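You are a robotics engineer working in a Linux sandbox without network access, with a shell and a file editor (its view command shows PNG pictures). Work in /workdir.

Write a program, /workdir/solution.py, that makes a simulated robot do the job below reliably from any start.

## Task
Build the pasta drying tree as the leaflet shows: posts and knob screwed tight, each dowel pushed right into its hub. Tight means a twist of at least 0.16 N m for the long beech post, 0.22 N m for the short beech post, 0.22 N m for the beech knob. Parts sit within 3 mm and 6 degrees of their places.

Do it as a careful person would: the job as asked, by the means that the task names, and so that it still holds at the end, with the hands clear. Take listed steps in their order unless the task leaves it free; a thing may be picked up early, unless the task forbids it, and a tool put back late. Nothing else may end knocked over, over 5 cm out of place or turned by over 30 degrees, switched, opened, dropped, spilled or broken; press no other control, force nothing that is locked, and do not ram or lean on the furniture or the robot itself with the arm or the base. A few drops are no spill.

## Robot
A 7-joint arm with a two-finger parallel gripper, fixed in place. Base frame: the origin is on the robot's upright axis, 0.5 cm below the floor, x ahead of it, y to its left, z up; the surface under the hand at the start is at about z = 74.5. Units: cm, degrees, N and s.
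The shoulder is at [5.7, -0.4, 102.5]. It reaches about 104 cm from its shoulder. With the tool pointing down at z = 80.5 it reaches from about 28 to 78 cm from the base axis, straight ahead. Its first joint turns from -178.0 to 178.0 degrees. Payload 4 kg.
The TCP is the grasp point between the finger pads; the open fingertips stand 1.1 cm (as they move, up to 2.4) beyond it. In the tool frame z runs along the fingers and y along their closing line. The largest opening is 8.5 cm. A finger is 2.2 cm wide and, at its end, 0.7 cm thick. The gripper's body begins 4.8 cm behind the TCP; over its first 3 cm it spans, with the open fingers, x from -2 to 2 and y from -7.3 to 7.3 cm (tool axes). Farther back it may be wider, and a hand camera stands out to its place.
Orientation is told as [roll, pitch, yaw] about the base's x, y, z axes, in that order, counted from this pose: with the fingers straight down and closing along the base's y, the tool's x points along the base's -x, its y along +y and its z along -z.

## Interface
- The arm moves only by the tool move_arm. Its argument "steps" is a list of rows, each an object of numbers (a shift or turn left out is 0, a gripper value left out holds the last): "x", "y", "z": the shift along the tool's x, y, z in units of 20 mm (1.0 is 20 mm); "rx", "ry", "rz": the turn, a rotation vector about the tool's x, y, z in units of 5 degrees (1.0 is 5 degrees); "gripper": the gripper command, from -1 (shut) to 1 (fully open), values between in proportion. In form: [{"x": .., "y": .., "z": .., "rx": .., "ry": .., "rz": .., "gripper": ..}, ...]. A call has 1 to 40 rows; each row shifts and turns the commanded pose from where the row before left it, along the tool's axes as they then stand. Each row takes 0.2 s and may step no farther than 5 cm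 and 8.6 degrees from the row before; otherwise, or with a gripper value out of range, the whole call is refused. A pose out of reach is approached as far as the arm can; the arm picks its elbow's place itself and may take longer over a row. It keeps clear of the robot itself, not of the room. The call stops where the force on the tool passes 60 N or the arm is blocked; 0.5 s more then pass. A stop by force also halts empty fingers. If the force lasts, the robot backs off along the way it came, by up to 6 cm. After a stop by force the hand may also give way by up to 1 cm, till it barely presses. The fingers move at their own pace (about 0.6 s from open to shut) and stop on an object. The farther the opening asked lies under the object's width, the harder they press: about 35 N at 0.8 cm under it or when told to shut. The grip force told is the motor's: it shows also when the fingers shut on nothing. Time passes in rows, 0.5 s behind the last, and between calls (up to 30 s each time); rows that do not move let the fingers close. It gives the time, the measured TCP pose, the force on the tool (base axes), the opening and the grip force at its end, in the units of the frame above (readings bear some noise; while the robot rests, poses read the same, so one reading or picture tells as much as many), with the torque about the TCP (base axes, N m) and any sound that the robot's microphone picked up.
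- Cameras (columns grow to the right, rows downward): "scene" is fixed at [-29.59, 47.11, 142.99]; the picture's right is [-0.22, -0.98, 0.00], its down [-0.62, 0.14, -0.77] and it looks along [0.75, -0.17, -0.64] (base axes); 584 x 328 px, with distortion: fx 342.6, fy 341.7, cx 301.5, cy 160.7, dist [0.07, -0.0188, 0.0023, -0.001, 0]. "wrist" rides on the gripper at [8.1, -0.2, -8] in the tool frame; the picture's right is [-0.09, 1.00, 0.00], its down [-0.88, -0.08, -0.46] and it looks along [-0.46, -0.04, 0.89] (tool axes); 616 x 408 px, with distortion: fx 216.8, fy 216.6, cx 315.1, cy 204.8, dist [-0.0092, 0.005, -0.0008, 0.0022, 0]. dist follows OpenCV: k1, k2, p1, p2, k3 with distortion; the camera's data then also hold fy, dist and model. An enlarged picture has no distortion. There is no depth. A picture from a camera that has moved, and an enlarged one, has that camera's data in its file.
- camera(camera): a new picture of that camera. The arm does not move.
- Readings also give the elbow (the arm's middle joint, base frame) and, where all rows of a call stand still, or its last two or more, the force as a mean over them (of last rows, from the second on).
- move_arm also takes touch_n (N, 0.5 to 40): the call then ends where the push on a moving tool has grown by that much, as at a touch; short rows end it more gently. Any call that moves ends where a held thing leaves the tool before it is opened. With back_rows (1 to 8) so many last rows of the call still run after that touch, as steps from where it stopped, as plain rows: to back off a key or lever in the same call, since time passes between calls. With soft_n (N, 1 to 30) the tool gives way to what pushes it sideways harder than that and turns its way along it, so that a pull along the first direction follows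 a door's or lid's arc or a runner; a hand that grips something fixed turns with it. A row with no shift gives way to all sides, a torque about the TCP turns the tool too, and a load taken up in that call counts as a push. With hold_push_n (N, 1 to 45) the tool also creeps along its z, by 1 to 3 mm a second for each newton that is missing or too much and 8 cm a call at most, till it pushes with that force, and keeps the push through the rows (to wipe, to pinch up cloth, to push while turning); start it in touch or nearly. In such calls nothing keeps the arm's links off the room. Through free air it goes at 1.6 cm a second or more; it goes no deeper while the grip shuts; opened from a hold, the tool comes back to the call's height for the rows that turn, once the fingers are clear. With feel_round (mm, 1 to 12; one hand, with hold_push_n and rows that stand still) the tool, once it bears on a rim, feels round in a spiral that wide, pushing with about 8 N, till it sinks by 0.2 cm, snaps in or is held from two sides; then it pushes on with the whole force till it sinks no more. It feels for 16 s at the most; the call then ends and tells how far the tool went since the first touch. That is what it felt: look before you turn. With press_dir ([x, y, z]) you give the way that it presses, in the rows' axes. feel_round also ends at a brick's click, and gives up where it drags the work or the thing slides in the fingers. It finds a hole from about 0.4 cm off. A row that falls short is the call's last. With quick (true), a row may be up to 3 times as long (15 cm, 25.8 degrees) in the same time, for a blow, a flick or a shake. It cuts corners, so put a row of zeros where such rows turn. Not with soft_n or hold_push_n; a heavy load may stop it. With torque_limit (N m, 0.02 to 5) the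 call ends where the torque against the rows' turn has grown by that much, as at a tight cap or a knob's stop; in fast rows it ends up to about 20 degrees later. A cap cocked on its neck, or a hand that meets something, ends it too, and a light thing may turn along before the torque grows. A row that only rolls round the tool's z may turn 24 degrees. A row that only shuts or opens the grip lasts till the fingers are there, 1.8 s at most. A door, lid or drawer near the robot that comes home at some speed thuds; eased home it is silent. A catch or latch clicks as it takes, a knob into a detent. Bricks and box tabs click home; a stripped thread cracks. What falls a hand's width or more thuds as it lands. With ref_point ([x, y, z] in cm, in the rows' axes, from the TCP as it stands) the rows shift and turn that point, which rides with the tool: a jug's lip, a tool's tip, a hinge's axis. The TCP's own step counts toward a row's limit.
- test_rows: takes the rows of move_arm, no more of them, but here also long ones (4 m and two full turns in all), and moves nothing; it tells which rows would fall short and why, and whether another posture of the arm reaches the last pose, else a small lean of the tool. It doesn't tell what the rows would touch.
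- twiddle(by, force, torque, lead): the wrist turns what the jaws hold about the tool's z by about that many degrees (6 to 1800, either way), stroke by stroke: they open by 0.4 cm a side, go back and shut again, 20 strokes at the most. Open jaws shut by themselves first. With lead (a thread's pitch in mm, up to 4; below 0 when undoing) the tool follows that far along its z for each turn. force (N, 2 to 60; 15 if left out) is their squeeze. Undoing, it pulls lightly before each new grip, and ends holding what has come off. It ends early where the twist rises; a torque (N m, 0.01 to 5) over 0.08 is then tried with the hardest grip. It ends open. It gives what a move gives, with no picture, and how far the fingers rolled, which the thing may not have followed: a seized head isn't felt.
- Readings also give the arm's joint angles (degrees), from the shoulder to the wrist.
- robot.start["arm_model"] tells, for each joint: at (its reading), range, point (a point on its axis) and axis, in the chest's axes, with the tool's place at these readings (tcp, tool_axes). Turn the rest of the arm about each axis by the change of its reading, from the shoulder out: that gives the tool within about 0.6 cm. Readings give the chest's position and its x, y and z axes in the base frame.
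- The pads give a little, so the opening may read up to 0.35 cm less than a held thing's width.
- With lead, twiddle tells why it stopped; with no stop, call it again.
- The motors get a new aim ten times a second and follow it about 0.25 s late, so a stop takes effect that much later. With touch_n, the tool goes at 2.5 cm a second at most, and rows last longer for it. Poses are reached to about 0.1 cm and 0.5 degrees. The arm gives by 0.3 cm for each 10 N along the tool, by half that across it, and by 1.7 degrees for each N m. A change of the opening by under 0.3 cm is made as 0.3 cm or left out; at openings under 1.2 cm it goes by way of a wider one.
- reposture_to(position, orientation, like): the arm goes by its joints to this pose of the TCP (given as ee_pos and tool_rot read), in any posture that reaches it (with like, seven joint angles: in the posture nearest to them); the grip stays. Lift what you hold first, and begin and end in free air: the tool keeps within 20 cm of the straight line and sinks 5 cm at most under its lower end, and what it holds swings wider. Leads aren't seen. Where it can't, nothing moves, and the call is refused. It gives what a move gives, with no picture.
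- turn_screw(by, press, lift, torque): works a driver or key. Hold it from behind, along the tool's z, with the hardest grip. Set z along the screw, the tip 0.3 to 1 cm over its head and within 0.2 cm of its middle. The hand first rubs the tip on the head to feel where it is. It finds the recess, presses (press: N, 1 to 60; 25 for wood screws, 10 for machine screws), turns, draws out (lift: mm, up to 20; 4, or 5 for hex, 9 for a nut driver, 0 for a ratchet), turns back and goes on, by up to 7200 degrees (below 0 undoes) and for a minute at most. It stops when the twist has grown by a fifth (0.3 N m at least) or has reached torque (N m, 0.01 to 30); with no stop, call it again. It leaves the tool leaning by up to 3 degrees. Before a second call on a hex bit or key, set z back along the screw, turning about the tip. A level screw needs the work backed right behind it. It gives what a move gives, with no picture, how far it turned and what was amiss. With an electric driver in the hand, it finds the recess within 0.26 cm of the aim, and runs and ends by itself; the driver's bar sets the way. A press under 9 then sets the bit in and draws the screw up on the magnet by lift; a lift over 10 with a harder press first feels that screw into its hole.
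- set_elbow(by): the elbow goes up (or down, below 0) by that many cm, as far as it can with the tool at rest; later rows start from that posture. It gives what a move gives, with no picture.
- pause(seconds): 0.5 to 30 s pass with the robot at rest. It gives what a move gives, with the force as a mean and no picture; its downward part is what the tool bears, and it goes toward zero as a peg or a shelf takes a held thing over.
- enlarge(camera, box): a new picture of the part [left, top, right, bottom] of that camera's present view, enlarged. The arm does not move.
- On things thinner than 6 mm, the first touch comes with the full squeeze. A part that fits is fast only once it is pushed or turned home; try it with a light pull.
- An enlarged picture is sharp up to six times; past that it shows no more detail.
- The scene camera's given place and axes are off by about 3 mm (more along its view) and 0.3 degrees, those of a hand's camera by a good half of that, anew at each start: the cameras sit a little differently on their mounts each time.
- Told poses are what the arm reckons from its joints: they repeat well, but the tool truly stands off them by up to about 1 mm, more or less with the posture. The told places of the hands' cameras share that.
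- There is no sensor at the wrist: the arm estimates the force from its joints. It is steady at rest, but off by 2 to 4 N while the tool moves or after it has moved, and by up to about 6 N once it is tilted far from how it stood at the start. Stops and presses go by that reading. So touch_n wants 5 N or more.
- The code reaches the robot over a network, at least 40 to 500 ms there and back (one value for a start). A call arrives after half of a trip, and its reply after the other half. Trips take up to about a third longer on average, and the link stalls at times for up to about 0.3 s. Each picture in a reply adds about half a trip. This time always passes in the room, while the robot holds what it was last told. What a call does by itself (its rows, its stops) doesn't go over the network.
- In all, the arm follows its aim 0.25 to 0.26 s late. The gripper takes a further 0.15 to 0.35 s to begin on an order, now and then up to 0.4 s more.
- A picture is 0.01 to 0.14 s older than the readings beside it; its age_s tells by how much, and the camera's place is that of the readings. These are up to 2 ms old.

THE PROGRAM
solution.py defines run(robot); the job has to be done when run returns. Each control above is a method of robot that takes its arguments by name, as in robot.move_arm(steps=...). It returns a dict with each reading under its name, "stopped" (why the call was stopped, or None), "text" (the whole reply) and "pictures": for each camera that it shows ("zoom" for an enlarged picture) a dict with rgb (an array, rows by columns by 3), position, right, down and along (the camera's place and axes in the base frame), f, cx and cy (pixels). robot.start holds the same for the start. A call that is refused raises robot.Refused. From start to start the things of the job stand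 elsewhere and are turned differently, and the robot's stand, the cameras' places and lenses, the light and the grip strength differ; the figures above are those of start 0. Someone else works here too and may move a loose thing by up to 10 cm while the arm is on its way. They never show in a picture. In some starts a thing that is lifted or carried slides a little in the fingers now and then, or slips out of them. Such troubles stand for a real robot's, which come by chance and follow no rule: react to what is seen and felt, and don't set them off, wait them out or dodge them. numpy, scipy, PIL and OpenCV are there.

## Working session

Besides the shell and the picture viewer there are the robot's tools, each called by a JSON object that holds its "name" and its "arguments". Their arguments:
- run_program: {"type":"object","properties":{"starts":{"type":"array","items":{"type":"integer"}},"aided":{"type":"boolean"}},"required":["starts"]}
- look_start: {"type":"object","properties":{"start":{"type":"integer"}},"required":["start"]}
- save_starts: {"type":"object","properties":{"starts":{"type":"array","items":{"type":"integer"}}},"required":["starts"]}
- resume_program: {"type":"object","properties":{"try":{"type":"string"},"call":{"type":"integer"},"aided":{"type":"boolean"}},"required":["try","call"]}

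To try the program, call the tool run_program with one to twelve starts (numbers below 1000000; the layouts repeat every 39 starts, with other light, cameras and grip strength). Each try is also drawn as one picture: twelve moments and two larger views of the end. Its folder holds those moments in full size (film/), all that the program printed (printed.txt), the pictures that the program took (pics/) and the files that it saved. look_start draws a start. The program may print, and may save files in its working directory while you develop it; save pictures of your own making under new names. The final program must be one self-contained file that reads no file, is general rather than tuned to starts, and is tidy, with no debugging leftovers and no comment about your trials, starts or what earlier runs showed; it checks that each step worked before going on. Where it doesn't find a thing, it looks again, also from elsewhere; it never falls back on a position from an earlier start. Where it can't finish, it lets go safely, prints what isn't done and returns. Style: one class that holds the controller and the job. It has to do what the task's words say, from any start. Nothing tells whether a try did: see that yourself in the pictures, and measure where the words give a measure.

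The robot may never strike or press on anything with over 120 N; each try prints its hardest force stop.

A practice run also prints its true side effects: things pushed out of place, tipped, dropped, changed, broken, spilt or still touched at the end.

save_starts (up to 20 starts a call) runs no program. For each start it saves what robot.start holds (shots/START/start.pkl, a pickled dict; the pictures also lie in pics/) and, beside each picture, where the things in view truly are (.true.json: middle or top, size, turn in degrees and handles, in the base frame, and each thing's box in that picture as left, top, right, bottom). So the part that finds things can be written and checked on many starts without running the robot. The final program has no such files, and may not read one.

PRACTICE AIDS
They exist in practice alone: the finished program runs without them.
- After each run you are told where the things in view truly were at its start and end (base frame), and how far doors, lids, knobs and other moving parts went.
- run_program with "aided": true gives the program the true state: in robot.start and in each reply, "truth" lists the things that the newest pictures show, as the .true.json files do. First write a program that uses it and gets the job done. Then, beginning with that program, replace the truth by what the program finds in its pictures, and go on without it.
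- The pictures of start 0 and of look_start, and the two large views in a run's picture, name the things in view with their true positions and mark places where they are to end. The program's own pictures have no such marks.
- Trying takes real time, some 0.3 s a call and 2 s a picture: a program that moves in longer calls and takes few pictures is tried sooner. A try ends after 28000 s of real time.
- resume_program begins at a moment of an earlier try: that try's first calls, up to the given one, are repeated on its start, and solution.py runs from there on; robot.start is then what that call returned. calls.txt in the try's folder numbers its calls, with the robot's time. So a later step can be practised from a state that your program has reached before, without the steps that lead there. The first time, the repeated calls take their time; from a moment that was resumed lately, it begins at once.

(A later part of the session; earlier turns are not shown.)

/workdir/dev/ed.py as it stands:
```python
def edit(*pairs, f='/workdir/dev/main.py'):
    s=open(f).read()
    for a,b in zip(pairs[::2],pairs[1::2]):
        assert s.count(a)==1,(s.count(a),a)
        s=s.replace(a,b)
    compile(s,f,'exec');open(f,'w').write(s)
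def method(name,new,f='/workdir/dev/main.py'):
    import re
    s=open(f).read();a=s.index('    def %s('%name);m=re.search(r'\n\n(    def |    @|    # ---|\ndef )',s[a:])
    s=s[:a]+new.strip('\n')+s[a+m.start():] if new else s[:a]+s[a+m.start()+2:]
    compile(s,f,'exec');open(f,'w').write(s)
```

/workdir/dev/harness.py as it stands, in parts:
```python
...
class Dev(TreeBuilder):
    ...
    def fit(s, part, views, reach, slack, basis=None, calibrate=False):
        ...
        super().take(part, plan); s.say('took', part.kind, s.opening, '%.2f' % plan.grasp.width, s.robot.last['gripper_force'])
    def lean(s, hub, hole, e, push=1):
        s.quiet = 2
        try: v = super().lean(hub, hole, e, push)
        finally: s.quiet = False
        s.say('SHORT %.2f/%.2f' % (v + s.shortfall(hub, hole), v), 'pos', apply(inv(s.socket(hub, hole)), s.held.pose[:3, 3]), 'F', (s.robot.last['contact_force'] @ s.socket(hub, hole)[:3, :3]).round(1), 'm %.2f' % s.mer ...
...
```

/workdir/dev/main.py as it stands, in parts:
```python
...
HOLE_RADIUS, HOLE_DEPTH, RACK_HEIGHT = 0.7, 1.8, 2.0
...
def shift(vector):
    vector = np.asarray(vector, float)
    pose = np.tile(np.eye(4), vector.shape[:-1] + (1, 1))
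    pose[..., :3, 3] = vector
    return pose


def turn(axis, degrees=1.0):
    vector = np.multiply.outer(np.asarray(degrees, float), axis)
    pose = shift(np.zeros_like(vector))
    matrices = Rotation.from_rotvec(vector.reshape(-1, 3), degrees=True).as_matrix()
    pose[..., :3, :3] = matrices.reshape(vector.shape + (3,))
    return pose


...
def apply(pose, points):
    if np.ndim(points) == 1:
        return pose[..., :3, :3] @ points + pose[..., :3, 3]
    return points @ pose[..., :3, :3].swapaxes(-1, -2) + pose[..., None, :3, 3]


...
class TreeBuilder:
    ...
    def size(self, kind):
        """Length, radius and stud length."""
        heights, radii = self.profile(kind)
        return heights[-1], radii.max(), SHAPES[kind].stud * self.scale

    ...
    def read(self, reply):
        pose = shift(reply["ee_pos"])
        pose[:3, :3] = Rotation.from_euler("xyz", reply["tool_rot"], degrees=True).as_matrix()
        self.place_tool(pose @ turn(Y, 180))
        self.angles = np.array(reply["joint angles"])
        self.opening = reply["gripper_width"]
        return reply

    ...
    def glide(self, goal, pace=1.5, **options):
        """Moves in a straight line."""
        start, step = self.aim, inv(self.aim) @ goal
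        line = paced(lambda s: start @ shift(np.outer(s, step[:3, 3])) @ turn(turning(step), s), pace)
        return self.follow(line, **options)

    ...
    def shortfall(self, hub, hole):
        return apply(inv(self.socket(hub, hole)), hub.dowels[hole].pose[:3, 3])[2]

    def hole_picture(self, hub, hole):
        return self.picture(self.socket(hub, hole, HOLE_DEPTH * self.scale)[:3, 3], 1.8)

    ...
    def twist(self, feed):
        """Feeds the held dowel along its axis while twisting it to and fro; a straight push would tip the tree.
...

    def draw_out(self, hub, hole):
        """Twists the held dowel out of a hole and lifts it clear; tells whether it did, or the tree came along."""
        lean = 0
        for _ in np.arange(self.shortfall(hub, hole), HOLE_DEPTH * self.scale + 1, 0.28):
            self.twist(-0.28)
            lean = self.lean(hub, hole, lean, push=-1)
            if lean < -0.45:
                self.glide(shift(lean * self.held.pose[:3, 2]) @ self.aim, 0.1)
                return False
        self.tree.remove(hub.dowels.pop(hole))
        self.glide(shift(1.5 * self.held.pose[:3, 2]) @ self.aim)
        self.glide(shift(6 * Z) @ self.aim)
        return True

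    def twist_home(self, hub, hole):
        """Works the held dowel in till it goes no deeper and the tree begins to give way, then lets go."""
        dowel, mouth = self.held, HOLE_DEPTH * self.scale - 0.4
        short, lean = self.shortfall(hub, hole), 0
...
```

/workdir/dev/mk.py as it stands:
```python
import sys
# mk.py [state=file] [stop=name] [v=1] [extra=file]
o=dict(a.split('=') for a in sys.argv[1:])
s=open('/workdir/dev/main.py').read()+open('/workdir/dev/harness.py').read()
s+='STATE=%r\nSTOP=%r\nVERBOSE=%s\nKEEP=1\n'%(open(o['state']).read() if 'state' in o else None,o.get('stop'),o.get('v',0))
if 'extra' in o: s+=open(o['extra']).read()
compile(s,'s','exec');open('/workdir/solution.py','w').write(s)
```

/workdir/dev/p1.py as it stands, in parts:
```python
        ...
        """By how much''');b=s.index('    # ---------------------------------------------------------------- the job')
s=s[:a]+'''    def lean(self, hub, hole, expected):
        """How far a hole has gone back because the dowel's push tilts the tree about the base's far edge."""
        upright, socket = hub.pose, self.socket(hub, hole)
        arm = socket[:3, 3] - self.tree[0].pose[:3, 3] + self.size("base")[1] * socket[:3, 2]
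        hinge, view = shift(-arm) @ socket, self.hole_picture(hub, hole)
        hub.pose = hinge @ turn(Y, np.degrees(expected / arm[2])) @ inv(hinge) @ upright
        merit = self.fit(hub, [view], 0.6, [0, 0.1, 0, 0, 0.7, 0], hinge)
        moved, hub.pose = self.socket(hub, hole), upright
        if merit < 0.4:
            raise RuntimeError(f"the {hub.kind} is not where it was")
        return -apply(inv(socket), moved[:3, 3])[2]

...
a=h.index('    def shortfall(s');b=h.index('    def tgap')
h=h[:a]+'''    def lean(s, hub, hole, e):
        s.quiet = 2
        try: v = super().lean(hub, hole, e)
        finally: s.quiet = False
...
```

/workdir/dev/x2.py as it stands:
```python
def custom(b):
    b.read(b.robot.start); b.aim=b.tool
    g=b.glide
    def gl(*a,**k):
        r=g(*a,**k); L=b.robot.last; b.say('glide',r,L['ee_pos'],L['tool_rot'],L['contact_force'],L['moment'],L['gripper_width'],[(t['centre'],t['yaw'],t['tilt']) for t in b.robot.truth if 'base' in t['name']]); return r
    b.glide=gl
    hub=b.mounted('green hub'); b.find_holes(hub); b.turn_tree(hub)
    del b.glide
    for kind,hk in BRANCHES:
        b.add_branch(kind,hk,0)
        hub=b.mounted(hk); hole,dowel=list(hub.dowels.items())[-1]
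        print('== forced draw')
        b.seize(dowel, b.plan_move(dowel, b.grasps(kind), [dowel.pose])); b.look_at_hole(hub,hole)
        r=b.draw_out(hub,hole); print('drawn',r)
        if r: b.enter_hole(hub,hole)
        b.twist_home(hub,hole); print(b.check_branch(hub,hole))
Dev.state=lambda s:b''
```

```bash
cd /workdir/dev && python - <<'E'
from ed import *
method('lean','''
    def lean(self, hub, hole, expected):
        """How far a hole has gone back because the dowel's push tilts the tree on the base's far edge."""
        upright, socket = hub.pose, self.socket(hub, hole)
        arm = socket[:3, 3] - self.tree[0].pose[:3, 3] + self.size("base")[1] * socket[:3, 2]
        hinge, view = shift(-arm) @ socket, self.hole_picture(hub, hole)
        hub.pose = hinge @ turn(Y, np.degrees(expected / arm[2])) @ inv(hinge) @ upright
        self.fit(hub, [view], 0.6, [0, 0.1, 0, 0, 0.7, 0], hinge)
        moved, hub.pose = self.socket(hub, hole), upright
        return -apply(inv(socket), moved[:3, 3])[2]
''')
method('draw_out','''
    def draw_out(self, hub, hole):
        """Twists the held dowel out of a hole and lifts it clear; tells whether it did, or the tree came along."""
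        rest, socket = hub.pose, self.socket(hub, hole)
        for _ in np.arange(self.shortfall(hub, hole), HOLE_DEPTH * self.scale + 1, 0.28):
            self.twist(-0.28)
            self.fit(hub, [self.hole_picture(hub, hole)], 0.6, [0, 0.1, 0.3, 0, 0, 0], socket)
            drag = (hub.pose - rest)[:3, 3]
            if norm(drag) > 0.45:
                hub.pose = rest
                self.glide(shift(-drag) @ self.aim, 0.1)
                return False
        self.tree.remove(hub.dowels.pop(hole))
        self.glide(shift(1.5 * self.held.pose[:3, 2]) @ self.aim)
        self.glide(shift(6 * Z) @ self.aim)
        return True
''')
edit("def lean(s, hub, hole, e, push=1):","def lean(s, hub, hole, e):","super().lean(hub, hole, e, push)","super().lean(hub, hole, e)",f='/workdir/dev/harness.py')
E
cd ..; python dev/mk.py state=runs/044_start829/state_stack_knob_192.b64 extra=dev/x2.py && echo ok
```

```text
ok
```

{"name": "resume_program", "arguments": {"try": "044_start829", "call": 192, "aided": true}}

```text
start 829: the program ran to its end; ended at 1301 s after 236 calls; force stops 0; side effects: none; picture: runs/062_start829/film.png
truly, at the start (base frame, cm): marble base middle [47.8, 25.3, 75.7], turned -70.0 degrees; green hub middle [31.8, 16.9, 75.4], turned -140.0 degrees; short dowel middle [33.6, 62.6, 76.0], turned -23.0 degrees; short dowel middle [36.6, 61.3, 76.0], turned -23.0 degrees; short dowel middle [39.4, 60.2, 76.0], turned -23.0 degrees; short dowel middle [42.6, 58.9, 76.0], turned -23.0 degrees; short dowel middle [45.6, 57.6, 76.0], turned -23.0 degrees; red hub middle [33.6, 39.5, 75.4], turned 76.0 degrees; long dowel middle [63.6, 4.8, 76.0], turned -57.0 degrees; long dowel middle [65.2, 2.2, 76.0], turned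 -57.0 degrees; long dowel middle [67.1, -0.6, 76.0], turned -57.0 degrees; long dowel middle [68.9, -3.3, 76.0], turned -57.0 degrees; long dowel middle [70.7, -6.0, 76.0], turned -57.0 degrees; long dowel middle [72.5, -8.7, 76.0], turned -57.0 degrees; long beech post middle [60.8, 19.2, 75.8], turned -114.0 degrees; short beech post middle [53.0, 52.0, 75.8], turned -142.0 degrees
truly, at the end (base frame, cm): marble base middle [44.9, 25.5, 75.7], turned -115.0 degrees; green hub middle [45.0, 25.5, 90.3], turned 175.0 degrees; short dowel middle [33.6, 62.6, 76.0], turned -23.0 degrees; short dowel middle [36.6, 61.3, 76.0], turned -23.0 degrees; short dowel middle [39.4, 60.2, 76.0], turned -23.0 degrees; short dowel middle [42.6, 58.9, 76.0], turned -23.0 degrees; short dowel middle [50.9, 29.1, 90.3], turned 121.0 degrees; red hub middle [44.9, 25.5, 100.7], turned 5.0 degrees; long dowel middle [54.3, 26.4, 100.7], turned -84.0 degrees; long dowel middle [65.2, 2.2, 76.0], turned -57.0 degrees; long dowel middle [67.1, -0.6, 76.0], turned -57.0 degrees; long dowel middle [68.9, -3.3, 76.0], turned -57.0 degrees; long dowel middle [70.7, -6.0, 76.0], turned -57.0 degrees; long dowel middle [72.5, -8.7, 76.0], turned -57.0 degrees; long beech post middle [44.9, 25.5, 84.5], turned 153.0 degrees; short beech post middle [44.9, 25.5, 97.4], turned -88.0 degrees
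```

```bash
cd /workdir && cp dev/main.py solution.py; grep . runs/062_start829/printed.txt | sed 's/  */ /g' | awk '/forced/{p=1} /^\(np/{print;p=0} p' | grep -v "trim off\| plan " | cut -c1-110; python - <<'E'
import ast,re
s=open('/workdir/solution.py').read();t=ast.parse(s)
names=[n.name for n in ast.walk(t) if isinstance(n,ast.FunctionDef)]
print([n for n in names if len(re.findall(r'\b%s\b'%n,s))<2], max(map(len,s.split('\n'))))
E
```

```text
== forced draw
 #258 t987 fit short dowel 0.74 d [ 0.06 -0.03 0.02] [-0.1 0.1 0.1] ERR [-0.11 -0.14 -0.07] tilt 90/90.3
 #262 t994 fit short dowel 0.78 d [-0.05 0.04 0. ] [-0. 0. -0.] ERR [-0.16 -0.1 -0.07] tilt 90/90.3
 #264 t996 fit green hub 0.86 d [-0.02 -0.06 -0. ] [0. 0. 0.] ERR [-0.09 -0.16 -0.06] tilt 0/0.0 yaw 0.1
 #266 t1000 fit green hub 0.85 d [-0. -0.01 0.03] [ 0. 0. -0.] ERR [-0.08 -0.13 -0.06] tilt 0/0.0 yaw 0.1
 #268 t1004 fit green hub 0.84 d [-0. -0.02 0.05] [ 0. 0. -0.] ERR [-0.06 -0.08 -0.06] tilt 0/0.0 yaw 0.1
 #270 t1008 fit green hub 0.85 d [-0. 0.01 -0. ] [ 0. 0. -0.] ERR [-0.05 -0.1 -0.06] tilt 0/0.0 yaw 0.1
 #272 t1012 fit green hub 0.83 d [-0. -0.05 0.06] [ 0. 0. -0.] ERR [-0.05 -0.12 -0.06] tilt 0/0.0 yaw 1.1
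 #274 t1016 fit green hub 0.85 d [-0. 0.01 0.02] [ 0. 0. -0.] ERR [-0.02 -0.11 -0.06] tilt 0/0.0 yaw 1.1
 #276 t1020 fit green hub 0.94 d [ 0. -0.01 -0.08] [ 0. 0. -0.] ERR [-0.09 -0.16 -0.06] tilt 0/0.0 yaw 1.1
 #278 t1024 fit green hub 0.93 d [-0. -0.01 0.02] [ 0. 0. -0.] ERR [-0.08 -0.13 -0.06] tilt 0/0.0 yaw 1.1
 #280 t1028 fit green hub 0.94 d [-0. 0.02 0.06] [ 0. 0. -0.] ERR [-0.02 -0.11 -0.06] tilt 0/0.0 yaw 1.1
 #282 t1033 fit green hub 0.95 d [ 0. -0.02 -0.04] [ 0. 0. -0.] ERR [-0.07 -0.13 -0.06] tilt 0/0.0 yaw 1.1
 #284 t1037 fit green hub 0.93 d [-0. 0. 0.03] [ 0. 0. -0.] ERR [-0.04 -0.11 -0.06] tilt 0/0.0 yaw 1.1
 #286 t1041 fit green hub 0.92 d [ 0. -0. -0.] [ 0. 0. -0.] ERR [-0.05 -0.11 -0.06] tilt 0/0.0 yaw 1.1
drawn True
 #289 t1047 at [54.8 34. 93.5] off [ 0.4 0.19 -0.53] [ 0.1 -0.2 0.2] q [56 54 31 50 -4 88 8] [45 52 0 49 19 90
 #291 t1047 fit short dowel 0.90 d [ 0.04 -0.07 0.18] [ 0.1 1.2 -0. ] ERR [-0.02 -0.21 -0.18] tilt 89/88.9
 #291 t1047 fit short dowel 0.90 d [-0. -0. 0.] [ 0. -0. -0.] ERR [-0.02 -0.22 -0.18] tilt 89/88.9
 #293 t1049 fit green hub 0.83 d [ 0.05 0.07 -0.01] [-0. 0. -0.1] ERR [ 0. -0.03 -0.08] tilt 0/0.0 yaw 1.0
 #298 t1058 SHORT 1.11/0.01 pos [-0.03 0.03 1.1 ] F [-2.6 0.9 6.1] m 0.87 true 1.24
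 #300 t1062 SHORT 0.78/0.05 pos [-0. -0.02 0.73] F [-3.3 1.4 3.7] m 0.85 true 1.03
 #302 t1066 SHORT 0.48/0.07 pos [ 0.04 -0.03 0.4 ] F [-1.3 0.7 6. ] m 0.82 true 0.61
 #304 t1070 SHORT 0.17/0.10 pos [ 0.09 -0.07 0.07] F [-0.6 -0.2 3.7] m 0.79 true 0.33
 #306 t1074 SHORT -0.14/0.16 pos [ 0.1 -0.06 -0.31] F [-1.3 -0.8 5.9] m 0.84 true 0.04
 #308 t1078 SHORT -0.15/0.26 pos [ 0.16 -0.07 -0.42] F [-2.1 -0.7 5.4] m 0.84 true -0.03
 #314 t1088 fit green hub 0.76 d [-0.16 0.04 0.01] [-0. 0. -0.1] ERR [-0.06 -0.09 -0.07] tilt 0/0.0 yaw -0.1
 #317 t1096 fit short dowel 0.90 d [-0. -0. 0.01] [0.3 0.4 0. ] ERR [-0.11 -0.18 -0.13] tilt 89/89.6
 #317 t1096 GAP 0.01 true 0.11 pitch 0.4
(np.float64(0.01229188137912729), np.False_)
== forced draw
 #398 t1250 fit long dowel 0.84 d [-0.01 0.03 0. ] [-0. 0. -0.] ERR [-0.03 -0.06 -0.08] tilt 90/90.2
 #402 t1257 fit long dowel 0.83 d [-0.03 0.01 0. ] [-0. 0. 0.1] ERR [-0.06 -0.03 -0.08] tilt 90/90.2
 #404 t1259 fit red hub 0.71 d [ 0.01 0.03 -0.01] [0. 0. 0.] ERR [ 0.09 -0.05 -0.05] tilt 0/0.0 yaw -0.5
 #406 t1263 fit red hub 0.73 d [-0. -0.08 0.07] [-0. 0. -0.] ERR [-0.05 -0.06 -0.05] tilt 0/0.0 yaw -0.5
 #408 t1267 fit red hub 0.72 d [-0. -0.04 0.11] [-0. 0. -0.] ERR [-0.05 -0.01 -0.05] tilt 1/0.0 yaw -0.5
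 #410 t1272 fit red hub 0.74 d [-0. 0.07 0.09] [-0. 0. -0.] ERR [-0.05 -0.07 -0.15] tilt 1/0.0 yaw -0.5
 #412 t1276 fit red hub 0.76 d [-0. -0.05 0.24] [-0. 0. -0.] ERR [-0.11 -0.1 -0.25] tilt 1/0.0 yaw -0.5
drawn False
 #415 t1282 SHORT 0.42/0.01 pos [0.2 0.08 0.41] F [-0.3 -0.1 3.7] m 0.78 true 0.35
 #417 t1286 SHORT 0.10/0.15 pos [ 0.22 0.11 -0.04] F [-0.2 0.6 5.2] m 0.76 true 0.16
 #419 t1290 SHORT 0.07/0.42 pos [ 0.25 0.27 -0.34] F [-0.2 0.4 5.2] m 0.73 true 0.06
 #425 t1299 fit red hub 0.85 d [ 0.03 -0.1 0.01] [ 0. 0. -0.1] ERR [ 0.01 -0.05 -0.04] tilt 0/0.0 yaw 0.4
 #428 t1301 fit long dowel 0.94 d [ 0. -0. 0.04] [-0.1 -0.1 -0. ] ERR [ 0. -0.08 -0.06] tilt 90/90.1
 #428 t1301 GAP 0.04 true 0.06 pitch -0.1
(np.float64(0.04273537086996271), np.False_)
['run', '__init__'] 120
```

```bash
cd /workdir && cmp dev/main.py solution.py && cp dev/main.py dev/main_063.py
```

```text
(no output)
```

{"name": "run_program", "arguments": {"starts": [1950,1992,2034,2076,2118,2160,2202,2244,2286,2328,2370,2412]}}

```text
start 1950: the program ran to its end; ended at 1815 s after 636 calls; force stops 0; side effects: none; picture: runs/063_start1950/film.png
truly, at the start (base frame, cm): marble base middle [48.8, 42.5, 76.3], turned -65.0 degrees; green hub middle [28.7, 37.8, 76.0], turned 122.0 degrees; short dowel middle [15.6, 57.4, 76.6], turned -58.0 degrees; short dowel middle [17.4, 54.5, 76.6], turned -58.0 degrees; short dowel middle [19.3, 51.6, 76.6], turned -58.0 degrees; short dowel middle [21.1, 48.6, 76.6], turned -58.0 degrees; short dowel middle [22.9, 45.7, 76.6], turned -58.0 degrees; red hub middle [43.5, 13.5, 76.0], turned 21.0 degrees; long dowel middle [61.2, 11.7, 76.6], turned -25.0 degrees; long dowel middle [64.3, 10.2, 76.6], turned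 -25.0 degrees; long dowel middle [67.4, 8.8, 76.6], turned -25.0 degrees; long dowel middle [70.5, 7.3, 76.6], turned -25.0 degrees; long dowel middle [73.6, 5.8, 76.6], turned -25.0 degrees; long dowel middle [76.7, 4.4, 76.6], turned -25.0 degrees; long beech post middle [36.8, 56.8, 76.4], turned -8.0 degrees; short beech post middle [61.0, 29.2, 76.4], turned 128.0 degrees
truly, at the end (base frame, cm): marble base middle [41.1, 29.5, 76.3], turned -78.0 degrees; green hub middle [41.0, 29.5, 91.8], turned 50.0 degrees; short dowel middle [37.1, 35.8, 91.8], turned 32.0 degrees; short dowel middle [47.9, 26.8, 91.8], turned -112.0 degrees; short dowel middle [40.5, 22.1, 91.8], turned 176.0 degrees; short dowel middle [33.8, 27.7, 91.8], turned 104.0 degrees; short dowel middle [45.8, 35.2, 91.8], turned -41.0 degrees; red hub middle [41.0, 29.5, 102.9], turned 13.0 degrees; long dowel middle [50.8, 31.7, 102.8], turned -77.0 degrees; long dowel middle [31.1, 27.4, 102.8], turned 102.0 degrees; long dowel middle [44.0, 39.1, 102.8], turned -17.0 degrees; long dowel middle [37.9, 19.8, 102.8], turned 162.0 degrees; long dowel middle [47.8, 22.0, 102.8], turned -138.0 degrees; long dowel middle [34.2, 36.9, 102.9], turned 43.0 degrees; long beech post middle [41.1, 29.5, 85.6], turned -89.0 degrees; short beech post middle [41.1, 29.5, 99.4], turned 66.0 degrees
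The tree is built.

start 1992: the program ran to its end; ended at 1965 s after 667 calls; force stops 0; side effects: none; picture: runs/063_start1992/film.png
truly, at the start (base frame, cm): marble base middle [42.5, 5.3, 75.8], turned 177.0 degrees; green hub middle [41.6, -15.7, 75.4], turned -101.0 degrees; short dowel middle [51.2, 44.9, 76.1], turned -88.0 degrees; short dowel middle [51.3, 41.6, 76.1], turned -88.0 degrees; short dowel middle [51.5, 38.3, 76.1], turned -88.0 degrees; short dowel middle [51.6, 35.0, 76.1], turned -88.0 degrees; short dowel middle [51.7, 31.6, 76.1], turned -88.0 degrees; red hub middle [44.9, 18.7, 75.4], turned -86.0 degrees; long dowel middle [55.6, -25.9, 76.1], turned -112.0 degrees; long dowel middle [54.4, -28.9, 76.1], turned -112.0 degrees; long dowel middle [53.1, -32.0, 76.1], turned -112.0 degrees; long dowel middle [51.9, -35.1, 76.1], turned -112.0 degrees; long dowel middle [50.6, -38.1, 76.1], turned -112.0 degrees; long dowel middle [49.4, -41.2, 76.1], turned -112.0 degrees; long beech post middle [54.4, 18.7, 75.8], turned -81.0 degrees; short beech post middle [53.8, -10.1, 75.8], turned 26.0 degrees
truly, at the end (base frame, cm): marble base middle [47.5, 2.2, 75.8], turned 152.0 degrees; green hub middle [47.6, 2.3, 90.7], turned -91.0 degrees; short dowel middle [47.4, -4.9, 90.7], turned 179.0 degrees; short dowel middle [51.8, 8.0, 90.7], turned -36.0 degrees; short dowel middle [43.5, 8.1, 90.7], turned 35.0 degrees; short dowel middle [40.7, 0.2, 90.7], turned 107.0 degrees; short dowel middle [54.3, -0.1, 90.7], turned -109.0 degrees; red hub middle [47.5, 2.3, 101.3], turned -132.0 degrees; long dowel middle [57.1, 0.2, 101.3], turned -102.0 degrees; long dowel middle [38.0, 4.3, 101.3],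 turned 77.0 degrees; long dowel middle [40.9, -4.8, 101.3], turned 137.0 degrees; long dowel middle [54.1, 9.5, 101.3], turned -43.0 degrees; long dowel middle [50.4, -7.0, 101.3], turned -163.0 degrees; long dowel middle [44.6, 11.6, 101.4], turned 17.0 degrees; long beech post middle [47.5, 2.2, 84.7], turned -43.0 degrees; short beech post middle [47.5, 2.2, 98.0], turned -41.0 degrees
The tree is built.

start 2034: the program ran to its end; ended at 1927 s after 714 calls; force stops 0; side effects: none; picture: runs/063_start2034/film.png
truly, at the start (base frame, cm): marble base middle [60.8, -17.1, 76.7], turned 84.0 degrees; green hub middle [40.6, 0.5, 76.4], turned -100.0 degrees; short dowel middle [60.9, 27.7, 77.0], turned -50.0 degrees; short dowel middle [63.0, 25.2, 77.0], turned -50.0 degrees; short dowel middle [65.1, 22.7, 77.0], turned -50.0 degrees; short dowel middle [67.3, 20.0, 77.0], turned -50.0 degrees; short dowel middle [69.3, 17.7, 77.0], turned -50.0 degrees; red hub middle [44.3, -17.5, 76.4], turned 82.0 degrees; long dowel middle [39.3, -41.7, 76.9], turned -59.0 degrees; long dowel middle [41.0, -44.5, 76.9], turned -59.0 degrees; long dowel middle [42.7, -47.3, 76.9], turned -59.0 degrees; long dowel middle [44.3, -50.1, 76.9], turned -59.0 degrees; long dowel middle [45.9, -52.7, 76.9], turned -59.0 degrees; long dowel middle [47.7, -55.6, 76.9], turned -59.0 degrees; long beech post middle [53.6, 3.1, 76.7], turned -10.0 degrees; short beech post middle [69.1, -29.6, 76.7], turned -8.0 degrees
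truly, at the end (base frame, cm): marble base middle [51.9, -10.3, 76.7], turned 39.0 degrees; green hub middle [52.0, -10.3, 91.3], turned -172.0 degrees; short dowel middle [57.0, -5.5, 91.3], turned -47.0 degrees; short dowel middle [50.8, -17.2, 91.2], turned 170.0 degrees; short dowel middle [45.0, -11.2, 91.3], turned 98.0 degrees; short dowel middle [48.9, -4.0, 91.3], turned 25.0 degrees; short dowel middle [58.1, -13.6, 91.2], turned 62.0 degrees; red hub middle [51.9, -10.3, 101.8], turned 28.0 degrees; long dowel middle [52.2, -0.7, 101.8], turned -2.0 degrees; long dowel middle [60.1, -15.3, 101.7], turned -122.0 degrees; long dowel middle [43.8, -5.3, 101.7], turned 58.0 degrees; long dowel middle [60.3, -5.7, 101.7], turned -61.0 degrees; long dowel middle [43.5, -14.8, 101.7], turned 118.0 degrees; long dowel middle [51.7, -19.8, 101.7], turned -1.0 degrees; long beech post middle [51.9, -10.3, 85.5], turned -91.0 degrees; short beech post middle [51.9, -10.3, 98.5], turned -135.0 degrees
Trouble: the long dowel is not where it was.
The tree is built.

start 2076: the program ran to its end; ended at 1711 s after 678 calls; force stops 0; side effects: none; picture: runs/063_start2076/film.png
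truly, at the start (base frame, cm): marble base middle [48.2, 32.7, 75.2], turned -126.0 degrees; green hub middle [42.3, 11.6, 75.0], turned 175.0 degrees; short dowel middle [23.1, 67.7, 75.5], turned -77.0 degrees; short dowel middle [23.7, 64.7, 75.5], turned -77.0 degrees; short dowel middle [24.4, 61.6, 75.5], turned -77.0 degrees; short dowel middle [25.1, 58.6, 75.5], turned -77.0 degrees; short dowel middle [25.8, 55.5, 75.5], turned -77.0 degrees; red hub middle [30.8, 28.7, 75.0], turned 75.0 degrees; long dowel middle [68.8, 14.5, 75.5], turned -48.0 degrees; long dowel middle [70.9, 12.2, 75.5], turned -48.0 degrees; long dowel middle [73.0, 9.8, 75.5], turned -48.0 degrees; long dowel middle [75.1, 7.5, 75.5], turned -48.0 degrees; long dowel middle [77.2, 5.2, 75.5], turned -48.0 degrees; long dowel middle [79.3, 2.9, 75.5], turned -48.0 degrees; long beech post middle [34.3, 47.7, 75.3], turned -144.0 degrees; short beech post middle [67.1, 40.8, 75.3], turned -29.0 degrees
truly, at the end (base frame, cm): marble base middle [44.5, 26.4, 75.2], turned -137.0 degrees; green hub middle [44.5, 26.4, 89.4], turned -172.0 degrees; short dowel middle [41.5, 32.4, 89.4], turned -154.0 degrees; short dowel middle [50.5, 23.2, 89.4], turned -117.0 degrees; short dowel middle [43.4, 19.7, 89.4], turned 170.0 degrees; short dowel middle [37.8, 25.4, 89.3], turned 98.0 degrees; short dowel middle [49.4, 31.0, 89.3], turned -47.0 degrees; red hub middle [44.5, 26.4, 99.4], turned 60.0 degrees; long dowel middle [49.2, 34.3, 99.4], turned -31.0 degrees; long dowel middle [39.7, 18.5, 99.4], turned 149.0 degrees; long dowel middle [53.7, 26.3, 99.4], turned -91.0 degrees; long dowel middle [35.3, 26.5, 99.4], turned 90.0 degrees; long dowel middle [40.1, 34.5, 99.4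], turned 28.0 degrees; long dowel middle [48.9, 18.3, 99.4], turned -151.0 degrees; long beech post middle [44.5, 26.4, 83.7], turned 12.0 degrees; short beech post middle [44.5, 26.4, 96.3], turned -167.0 degrees
The tree is built.

start 2118: the program ran to its end; ended at 1691 s after 674 calls; force stops 0; side effects: none; picture: runs/063_start2118/film.png
truly, at the start (base frame, cm): marble base middle [51.5, 36.5, 75.0], turned -44.0 degrees; green hub middle [54.6, 9.8, 74.7], turned 8.0 degrees; short dowel middle [24.9, 55.4, 75.3], turned -64.0 degrees; short dowel middle [26.3, 52.5, 75.3], turned -64.0 degrees; short dowel middle [27.7, 49.6, 75.3], turned -64.0 degrees; short dowel middle [29.1, 46.7, 75.3], turned -64.0 degrees; short dowel middle [30.5, 43.8, 75.3], turned -64.0 degrees; red hub middle [40.6, 13.3, 74.7], turned 140.0 degrees; long dowel middle [75.0, 17.2, 75.3], turned -78.0 degrees; long dowel middle [75.7, 13.9, 75.3], turned -78.0 degrees; long dowel middle [76.3, 10.9, 75.3], turned -78.0 degrees; long dowel middle [77.0, 7.5, 75.3], turned -78.0 degrees; long dowel middle [77.7, 4.4, 75.3], turned -78.0 degrees; long dowel middle [78.4, 1.2, 75.3], turned -78.0 degrees; long beech post middle [41.6, 54.1, 75.1], turned 158.0 degrees; short beech post middle [48.4, 19.6, 75.0], turned 164.0 degrees
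truly, at the end (base frame, cm): marble base middle [47.7, 25.5, 75.0], turned -50.0 degrees; green hub middle [47.6, 25.5, 89.5], turned 20.0 degrees; short dowel middle [47.4, 32.5, 89.5], turned 2.0 degrees; short dowel middle [51.9, 20.0, 89.5], turned -143.0 degrees; short dowel middle [43.8, 19.7, 89.5], turned 147.0 degrees; short dowel middle [40.9, 27.4, 89.5], turned 75.0 degrees; short dowel middle [54.2, 27.9, 89.5], turned -70.0 degrees; red hub middle [47.7, 25.6, 99.9], turned 127.0 degrees; long dowel middle [57.1, 26.8, 99.9], turned -82.0 degrees; long dowel middle [38.3, 24.3, 99.9], turned 98.0 degrees; long dowel middle [44.0, 16.8, 99.8], turned 158.0 degrees; long dowel middle [51.4, 34.3, 99.9], turned -23.0 degrees; long dowel middle [53.4, 17.9, 99.9], turned -143.0 degrees; long dowel middle [42.0, 33.1, 99.9], turned 37.0 degrees; long beech post middle [47.7, 25.5, 83.7], turned -123.0 degrees; short beech post middle [47.7, 25.5, 96.6], turned -123.0 degrees
Trouble: the green hub is not where it was.
The tree is built.

start 2160: the program ran to its end; ended at 1798 s after 687 calls; force stops 0; side effects: none; picture: runs/063_start2160/film.png
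truly, at the start (base frame, cm): marble base middle [29.3, 41.4, 75.9], turned -28.0 degrees; green hub middle [41.7, 30.6, 75.6], turned -31.0 degrees; short dowel middle [2.2, 61.4, 76.1], turned -7.0 degrees; short dowel middle [5.2, 61.1, 76.1], turned -7.0 degrees; short dowel middle [8.2, 60.7, 76.1], turned -7.0 degrees; short dowel middle [10.9, 60.4, 76.1], turned -7.0 degrees; short dowel middle [14.1, 60.1, 76.1], turned -7.0 degrees; red hub middle [30.4, 18.9, 75.6], turned -107.0 degrees; long dowel middle [52.7, 16.2, 76.1], turned -14.0 degrees; long dowel middle [55.8, 15.4, 76.1], turned -14.0 degrees; long dowel middle [58.7, 14.7, 76.1], turned -14.0 degrees; long dowel middle [61.6, 13.9, 76.1], turned -14.0 degrees; long dowel middle [64.3, 13.3, 76.1], turned -14.0 degrees; long dowel middle [67.3, 12.6, 76.1], turned -14.0 degrees; long beech post middle [38.7, 57.2, 75.9], turned -10.0 degrees; short beech post middle [52.9, 32.8, 75.9], turned 145.0 degrees
truly, at the end (base frame, cm): marble base middle [29.8, 41.3, 75.9], turned -46.0 degrees; green hub middle [29.8, 41.3, 89.4], turned -21.0 degrees; short dowel middle [35.9, 39.0, 89.4], turned -111.0 degrees; short dowel middle [26.3, 46.7, 89.4], turned 33.0 degrees; short dowel middle [23.5, 39.7, 89.4], turned 104.0 degrees; short dowel middle [29.4, 34.8, 89.4], turned 177.0 degrees; short dowel middle [33.9, 46.3, 89.4], turned -39.0 degrees; red hub middle [29.9, 41.3, 99.1], turned -90.0 degrees; long dowel middle [30.0, 50.1, 99.0], turned -1.0 degrees; long dowel middle [29.7, 32.5, 99.0], turned 179.0 degrees; long dowel middle [37.5, 45.7, 99.0], turned -60.0 degrees; long dowel middle [22.2, 37.0, 99.1], turned 119.0 degrees; long dowel middle [37.4, 36.8, 99.0], turned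 -121.0 degrees; long dowel middle [22.2, 45.7, 99.1], turned 60.0 degrees; long beech post middle [29.8, 41.3, 84.0], turned -120.0 degrees; short beech post middle [29.8, 41.3, 96.0], turned -121.0 degrees
The tree is built.

start 2202: the program ran to its end; ended at 1634 s after 628 calls; force stops 0; side effects: none; picture: runs/063_start2202/film.png
truly, at the start (base frame, cm): marble base middle [38.9, 43.7, 76.7], turned -28.0 degrees; green hub middle [55.0, 33.1, 76.3], turned -36.0 degrees; short dowel middle [0.0, 62.4, 77.0], turned -22.0 degrees; short dowel middle [3.4, 61.0, 77.0], turned -22.0 degrees; short dowel middle [6.5, 59.7, 77.0], turned -22.0 degrees; short dowel middle [9.5, 58.5, 77.0], turned -22.0 degrees; short dowel middle [12.9, 57.1, 77.0], turned -22.0 degrees; red hub middle [21.0, 41.9, 76.3], turned -56.0 degrees; long dowel middle [64.0, 24.6, 77.0], turned -12.0 degrees; long dowel middle [67.4, 23.9, 77.0], turned -12.0 degrees; long dowel middle [70.7, 23.3, 77.0], turned -12.0 degrees; long dowel middle [74.1, 22.6, 77.0], turned -12.0 degrees; long dowel middle [77.4, 21.9, 77.0], turned -12.0 degrees; long dowel middle [80.8, 21.2, 77.0], turned -12.0 degrees; long beech post middle [32.1, 56.5, 76.7], turned -158.0 degrees; short beech post middle [56.0, 46.4, 76.7], turned 121.0 degrees
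truly, at the end (base frame, cm): marble base middle [38.4, 34.1, 76.7], turned -31.0 degrees; green hub middle [38.4, 34.1, 92.1], turned -28.0 degrees; short dowel middle [44.9, 30.6, 92.0], turned -118.0 degrees; short dowel middle [35.2, 40.7, 92.0], turned 26.0 degrees; short dowel middle [31.1, 33.0, 92.0], turned 98.0 degrees; short dowel middle [37.1, 26.8, 92.0], turned 170.0 degrees; short dowel middle [43.7, 39.1, 92.0], turned -47.0 degrees; red hub middle [38.4, 34.0, 103.1], turned -95.0 degrees; long dowel middle [47.5, 38.3, 103.0], turned -65.0 degrees; long dowel middle [29.3, 29.7, 102.9], turned 115.0 degrees; long dowel middle [39.3, 44.0, 103.0], turned -5.0 degrees; long dowel middle [37.5, 24.0, 103.0], turned 175.0 degrees; long dowel middle [46.7, 28.3, 103.0], turned -125.0 degrees; long dowel middle [30.1, 39.7, 103.2], turned 56.0 degrees; long beech post middle [38.4, 34.1, 85.9], turned 151.0 degrees; short beech post middle [38.4, 34.1, 99.6], turned 155.0 degrees
The tree is built.

start 2244: the program ran to its end; ended at 1837 s after 749 calls; force stops 0; side effects: none; picture: runs/063_start2244/film.png
truly, at the start (base frame, cm): marble base middle [57.4, 0.2, 75.4], turned -110.0 degrees; green hub middle [48.7, -17.4, 75.1], turned 113.0 degrees; short dowel middle [50.5, 37.1, 75.7], turned -102.0 degrees; short dowel middle [49.8, 34.0, 75.7], turned -102.0 degrees; short dowel middle [49.2, 31.1, 75.7], turned -102.0 degrees; short dowel middle [48.5, 27.8, 75.7], turned -102.0 degrees; short dowel middle [47.8, 24.7, 75.7], turned -102.0 degrees; red hub middle [35.0, 5.2, 75.1], turned -100.0 degrees; long dowel middle [43.0, -30.4, 75.7], turned -100.0 degrees; long dowel middle [42.5, -33.5, 75.7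], turned -100.0 degrees; long dowel middle [42.0, -36.6, 75.7], turned -100.0 degrees; long dowel middle [41.4, -39.5, 75.7], turned -100.0 degrees; long dowel middle [40.9, -42.9, 75.7], turned -100.0 degrees; long dowel middle [40.4, -45.8, 75.7], turned -100.0 degrees; long beech post middle [58.7, 18.8, 75.5], turned 67.0 degrees; short beech post middle [64.4, -24.9, 75.5], turned -32.0 degrees
truly, at the end (base frame, cm): marble base middle [52.9, -0.8, 75.4], turned 163.0 degrees; green hub middle [52.8, -0.9, 89.6], turned 43.0 degrees; short dowel middle [58.0, 3.7, 89.7], turned -49.0 degrees; short dowel middle [51.4, -7.5, 89.7], turned 167.0 degrees; short dowel middle [46.1, -1.5, 89.7], turned 94.0 degrees; short dowel middle [50.1, 5.4, 89.6], turned 24.0 degrees; short dowel middle [58.8, -4.2, 89.6], turned -120.0 degrees; red hub middle [52.9, -0.8, 99.8], turned 155.0 degrees; long dowel middle [61.3, -4.7, 99.7], turned -115.0 degrees; long dowel middle [44.4, 3.1, 99.7], turned 65.0 degrees; long dowel middle [60.5, 4.6, 99.8], turned -55.0 degrees; long dowel middle [45.2, -6.1, 99.8], turned 125.0 degrees; long dowel middle [53.7, -10.0, 99.7], turned -175.0 degrees; long dowel middle [52.0, 8.5, 99.8], turned 5.0 degrees; long beech post middle [52.9, -0.8, 84.0], turned 127.0 degrees; short beech post middle [52.9, -0.8, 96.6], turned -45.0 degrees
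Trouble: the green hub is not where it was.
Trouble: the red hub slipped out of the fingers.
Trouble: the red hub slipped out of the fingers.
The tree is built.

start 2286: the program ran to its end; ended at 1854 s after 725 calls; force stops 0; side effects: none; picture: runs/063_start2286/film.png
truly, at the start (base frame, cm): marble base middle [53.1, 39.6, 76.4], turned -67.0 degrees; green hub middle [30.0, 26.7, 76.1], turned -44.0 degrees; short dowel middle [14.2, 60.5, 76.7], turned -57.0 degrees; short dowel middle [16.0, 57.8, 76.7], turned -57.0 degrees; short dowel middle [17.7, 55.1, 76.7], turned -57.0 degrees; short dowel middle [19.5, 52.4, 76.7], turned -57.0 degrees; short dowel middle [21.2, 49.7, 76.7], turned -57.0 degrees; red hub middle [55.3, 20.1, 76.1], turned -24.0 degrees; long dowel middle [58.5, 10.3, 76.7], turned -37.0 degrees; long dowel middle [61.2, 8.2, 76.7], turned -37.0 degrees; long dowel middle [63.7, 6.4, 76.7], turned -37.0 degrees; long dowel middle [66.4, 4.3, 76.7], turned -37.0 degrees; long dowel middle [68.8, 2.5, 76.7], turned -37.0 degrees; long dowel middle [71.4, 0.6, 76.7], turned -37.0 degrees; long beech post middle [38.9, 50.4, 76.5], turned -114.0 degrees; short beech post middle [64.6, 24.3, 76.4], turned -45.0 degrees
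truly, at the end (base frame, cm): marble base middle [44.3, 29.2, 76.4], turned -110.0 degrees; green hub middle [44.3, 29.2, 91.0], turned -104.0 degrees; short dowel middle [41.6, 35.6, 91.0], turned 23.0 degrees; short dowel middle [50.2, 25.4, 90.9], turned -122.0 degrees; short dowel middle [42.6, 22.4, 90.9], turned 165.0 degrees; short dowel middle [37.3, 28.6, 90.9], turned 94.0 degrees; short dowel middle [49.6, 33.6, 90.9], turned -50.0 degrees; red hub middle [44.3, 29.2, 101.4], turned -50.0 degrees; long dowel middle [53.7, 30.8, 101.2], turned -80.0 degrees; long dowel middle [34.9, 27.5, 101.3], turned 100.0 degrees; long dowel middle [47.5, 38.1, 101.3], turned -20.0 degrees; long dowel middle [41.1, 20.2, 101.3], turned 161.0 degrees; long dowel middle [50.5, 21.9, 101.3], turned -139.0 degrees; long dowel middle [38.1, 36.4, 101.4], turned 40.0 degrees; long beech post middle [44.3, 29.2, 85.1], turned 141.0 degrees; short beech post middle [44.3, 29.2, 98.1], turned -40.0 degrees
The tree is built.

start 2328: the program ran to its end; ended at 1748 s after 676 calls; force stops 0; side effects: none; picture: runs/063_start2328/film.png
truly, at the start (base frame, cm): marble base middle [41.4, 52.3, 75.0], turned 150.0 degrees; green hub middle [49.5, 32.6, 74.7], turned -69.0 degrees; short dowel middle [2.5, 69.4, 75.3], turned -23.0 degrees; short dowel middle [5.2, 68.2, 75.3], turned -23.0 degrees; short dowel middle [7.7, 67.1, 75.3], turned -23.0 degrees; short dowel middle [10.7, 65.9, 75.3], turned -23.0 degrees; short dowel middle [13.2, 64.8, 75.3], turned -23.0 degrees; red hub middle [27.7, 36.5, 74.7], turned -39.0 degrees; long dowel middle [58.4, 32.5, 75.3], turned -37.0 degrees; long dowel middle [60.8, 30.7, 75.3], turned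 -37.0 degrees; long dowel middle [63.1, 28.9, 75.3], turned -37.0 degrees; long dowel middle [65.5, 27.1, 75.3], turned -37.0 degrees; long dowel middle [67.9, 25.3, 75.3], turned -37.0 degrees; long dowel middle [70.2, 23.5, 75.3], turned -37.0 degrees; long beech post middle [52.9, 44.3, 75.1], turned -129.0 degrees; short beech post middle [28.7, 62.6, 75.1], turned 85.0 degrees
truly, at the end (base frame, cm): marble base middle [32.4, 40.4, 75.0], turned 85.0 degrees; green hub middle [32.5, 40.5, 88.4], turned -97.0 degrees; short dowel middle [29.4, 46.1, 88.4], turned -152.0 degrees; short dowel middle [38.2, 37.6, 88.4], turned -116.0 degrees; short dowel middle [31.6, 34.1, 88.4], turned 172.0 degrees; short dowel middle [26.1, 39.3, 88.4], turned 100.0 degrees; short dowel middle [36.9, 45.1, 88.4], turned -44.0 degrees; red hub middle [32.4, 40.4, 97.9], turned -93.0 degrees; long dowel middle [40.2, 44.4, 97.9], turned -63.0 degrees; long dowel middle [24.6, 36.4, 97.9], turned 117.0 degrees; long dowel middle [32.9, 49.1, 97.9], turned -4.0 degrees; long dowel middle [31.9, 31.7, 97.9], turned 177.0 degrees; long dowel middle [39.7, 35.6, 97.9], turned -124.0 degrees; long dowel middle [25.0, 45.0, 97.9], turned 58.0 degrees; long beech post middle [32.4, 40.4, 83.0], turned 39.0 degrees; short beech post middle [32.4, 40.4, 94.9], turned 59.0 degrees
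The tree is built.

start 2370: the program ran to its end; ended at 1910 s after 831 calls; force stops 0; side effects: none; picture: runs/063_start2370/film.png
truly, at the start (base frame, cm): marble base middle [49.1, 55.1, 74.7], turned 62.0 degrees; green hub middle [46.9, 28.0, 74.4], turned -69.0 degrees; short dowel middle [25.1, 74.8, 74.9], turned -65.0 degrees; short dowel middle [26.4, 72.1, 74.9], turned -65.0 degrees; short dowel middle [27.7, 69.4, 74.9], turned -65.0 degrees; short dowel middle [29.0, 66.7, 74.9], turned -65.0 degrees; short dowel middle [30.2, 64.0, 74.9], turned -65.0 degrees; red hub middle [24.8, 45.7, 74.4], turned -139.0 degrees; long dowel middle [58.1, 19.5, 74.9], turned -25.0 degrees; long dowel middle [60.8, 18.3, 74.9], turned -25.0 degrees; long dowel middle [63.3, 17.1, 74.9], turned -25.0 degrees; long dowel middle [66.2, 15.8, 74.9], turned -25.0 degrees; long dowel middle [68.9, 14.5, 74.9], turned -25.0 degrees; long dowel middle [71.6, 13.3, 74.9], turned -25.0 degrees; long beech post middle [34.4, 41.5, 80.7], turned -49.0 degrees; short beech post middle [60.2, 38.9, 74.7], turned -84.0 degrees
truly, at the end (base frame, cm): marble base middle [35.4, 37.9, 74.7], turned 25.0 degrees; green hub middle [35.4, 37.9, 88.1], turned -90.0 degrees; short dowel middle [31.6, 43.1, 88.1], turned -143.0 degrees; short dowel middle [41.5, 35.9, 88.1], turned 72.0 degrees; short dowel middle [35.4, 31.5, 88.0], turned 0.0 degrees; short dowel middle [29.3, 35.9, 88.1], turned -72.0 degrees; short dowel middle [39.2, 43.1, 88.1], turned -36.0 degrees; red hub middle [35.4, 37.9, 97.7], turned 129.0 degrees; long dowel middle [38.5, 46.1, 97.6], turned -21.0 degrees; long dowel middle [32.3, 29.7, 97.7], turned 159.0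 degrees; long dowel middle [44.0, 39.3, 97.6], turned -81.0 degrees; long dowel middle [26.7, 36.4, 97.6], turned 100.0 degrees; long dowel middle [29.7, 44.6, 97.7], turned 40.0 degrees; long dowel middle [41.0, 31.2, 97.7], turned -140.0 degrees; long beech post middle [35.4, 37.9, 82.7], turned 15.0 degrees; short beech post middle [35.4, 37.9, 94.7], turned -161.0 degrees
Trouble: the short post slipped out of the fingers.
The tree is built.

start 2412: the program ran to its end; ended at 1679 s after 657 calls; force stops 0; side effects: none; picture: runs/063_start2412/film.png
truly, at the start (base frame, cm): marble base middle [43.0, -8.7, 74.7], turned 91.0 degrees; green hub middle [51.5, -19.7, 74.4], turned 64.0 degrees; short dowel middle [40.6, 38.2, 75.0], turned -59.0 degrees; short dowel middle [42.2, 35.5, 75.0], turned -59.0 degrees; short dowel middle [43.9, 32.9, 75.0], turned -59.0 degrees; short dowel middle [45.5, 30.2, 75.0], turned -59.0 degrees; short dowel middle [47.1, 27.5, 75.0], turned -59.0 degrees; red hub middle [33.0, -24.2, 74.4], turned 84.0 degrees; long dowel middle [50.0, -34.4, 75.0], turned -56.0 degrees; long dowel middle [51.7, -37.0, 75.0], turned -56.0 degrees; long dowel middle [53.4, -39.6, 75.0], turned -56.0 degrees; long dowel middle [55.2, -42.2, 75.0], turned -56.0 degrees; long dowel middle [56.9, -44.8, 75.0], turned -56.0 degrees; long dowel middle [58.6, -47.4, 75.0], turned -56.0 degrees; long beech post middle [61.1, 18.2, 74.8], turned -119.0 degrees; short beech post middle [60.3, -4.3, 74.7], turned -102.0 degrees
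truly, at the end (base frame, cm): marble base middle [46.7, -6.1, 74.7], turned 60.0 degrees; green hub middle [46.8, -6.1, 88.7], turned 55.0 degrees; short dowel middle [50.7, -0.6, 88.8], turned -36.0 degrees; short dowel middle [46.9, -12.8, 88.8], turned -179.0 degrees; short dowel middle [40.4, -8.2, 88.8], turned 108.0 degrees; short dowel middle [42.7, -0.7, 88.7], turned 37.0 degrees; short dowel middle [53.2, -8.1, 88.8], turned -108.0 degrees; red hub middle [46.8, -6.0, 98.8], turned 86.0 degrees; long dowel middle [54.4, -11.2, 98.8], turned -124.0 degrees; long dowel middle [39.2, -0.9, 98.8], turned 56.0 degrees; long dowel middle [55.0, -2.0, 98.8], turned -64.0 degrees; long dowel middle [38.5, -10.0, 98.7], turned 115.0 degrees; long dowel middle [46.1, -15.2, 98.8], turned 175.0 degrees; long dowel middle [47.5, 3.1, 98.8], turned -5.0 degrees; long beech post middle [46.7, -6.1, 83.1], turned -126.0 degrees; short beech post middle [46.7, -6.1, 95.6], turned -157.0 degrees
The tree is built.
```

```bash
cd /workdir; ls runs/063_start1950 runs/063_start1950/film; ls runs/063_start1950/pics | tail -4; tail -3 runs/063_start1950/calls.txt | cut -c1-200; python -c "
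from PIL import Image;print(Image.open('runs/063_start1950/film.png').size)"
```

```text
runs/063_start1950:
calls.txt
film
film.png
pics
printed.txt
solution.py

runs/063_start1950/film:
00_0s.png
01_44s.png
02_69s.png
03_127s.png
04_246s.png
05_341s.png
06_545s.png
07_708s.png
08_1034s.png
09_1414s.png
10_1568s.png
11_1815s.png
685_zoom.json
685_zoom.png
687_zoom.json
687_zoom.png
634 1810.7 s move_arm
635 1811.0 s enlarge
636 1815.3 s move_arm
(1280, 1000)
```

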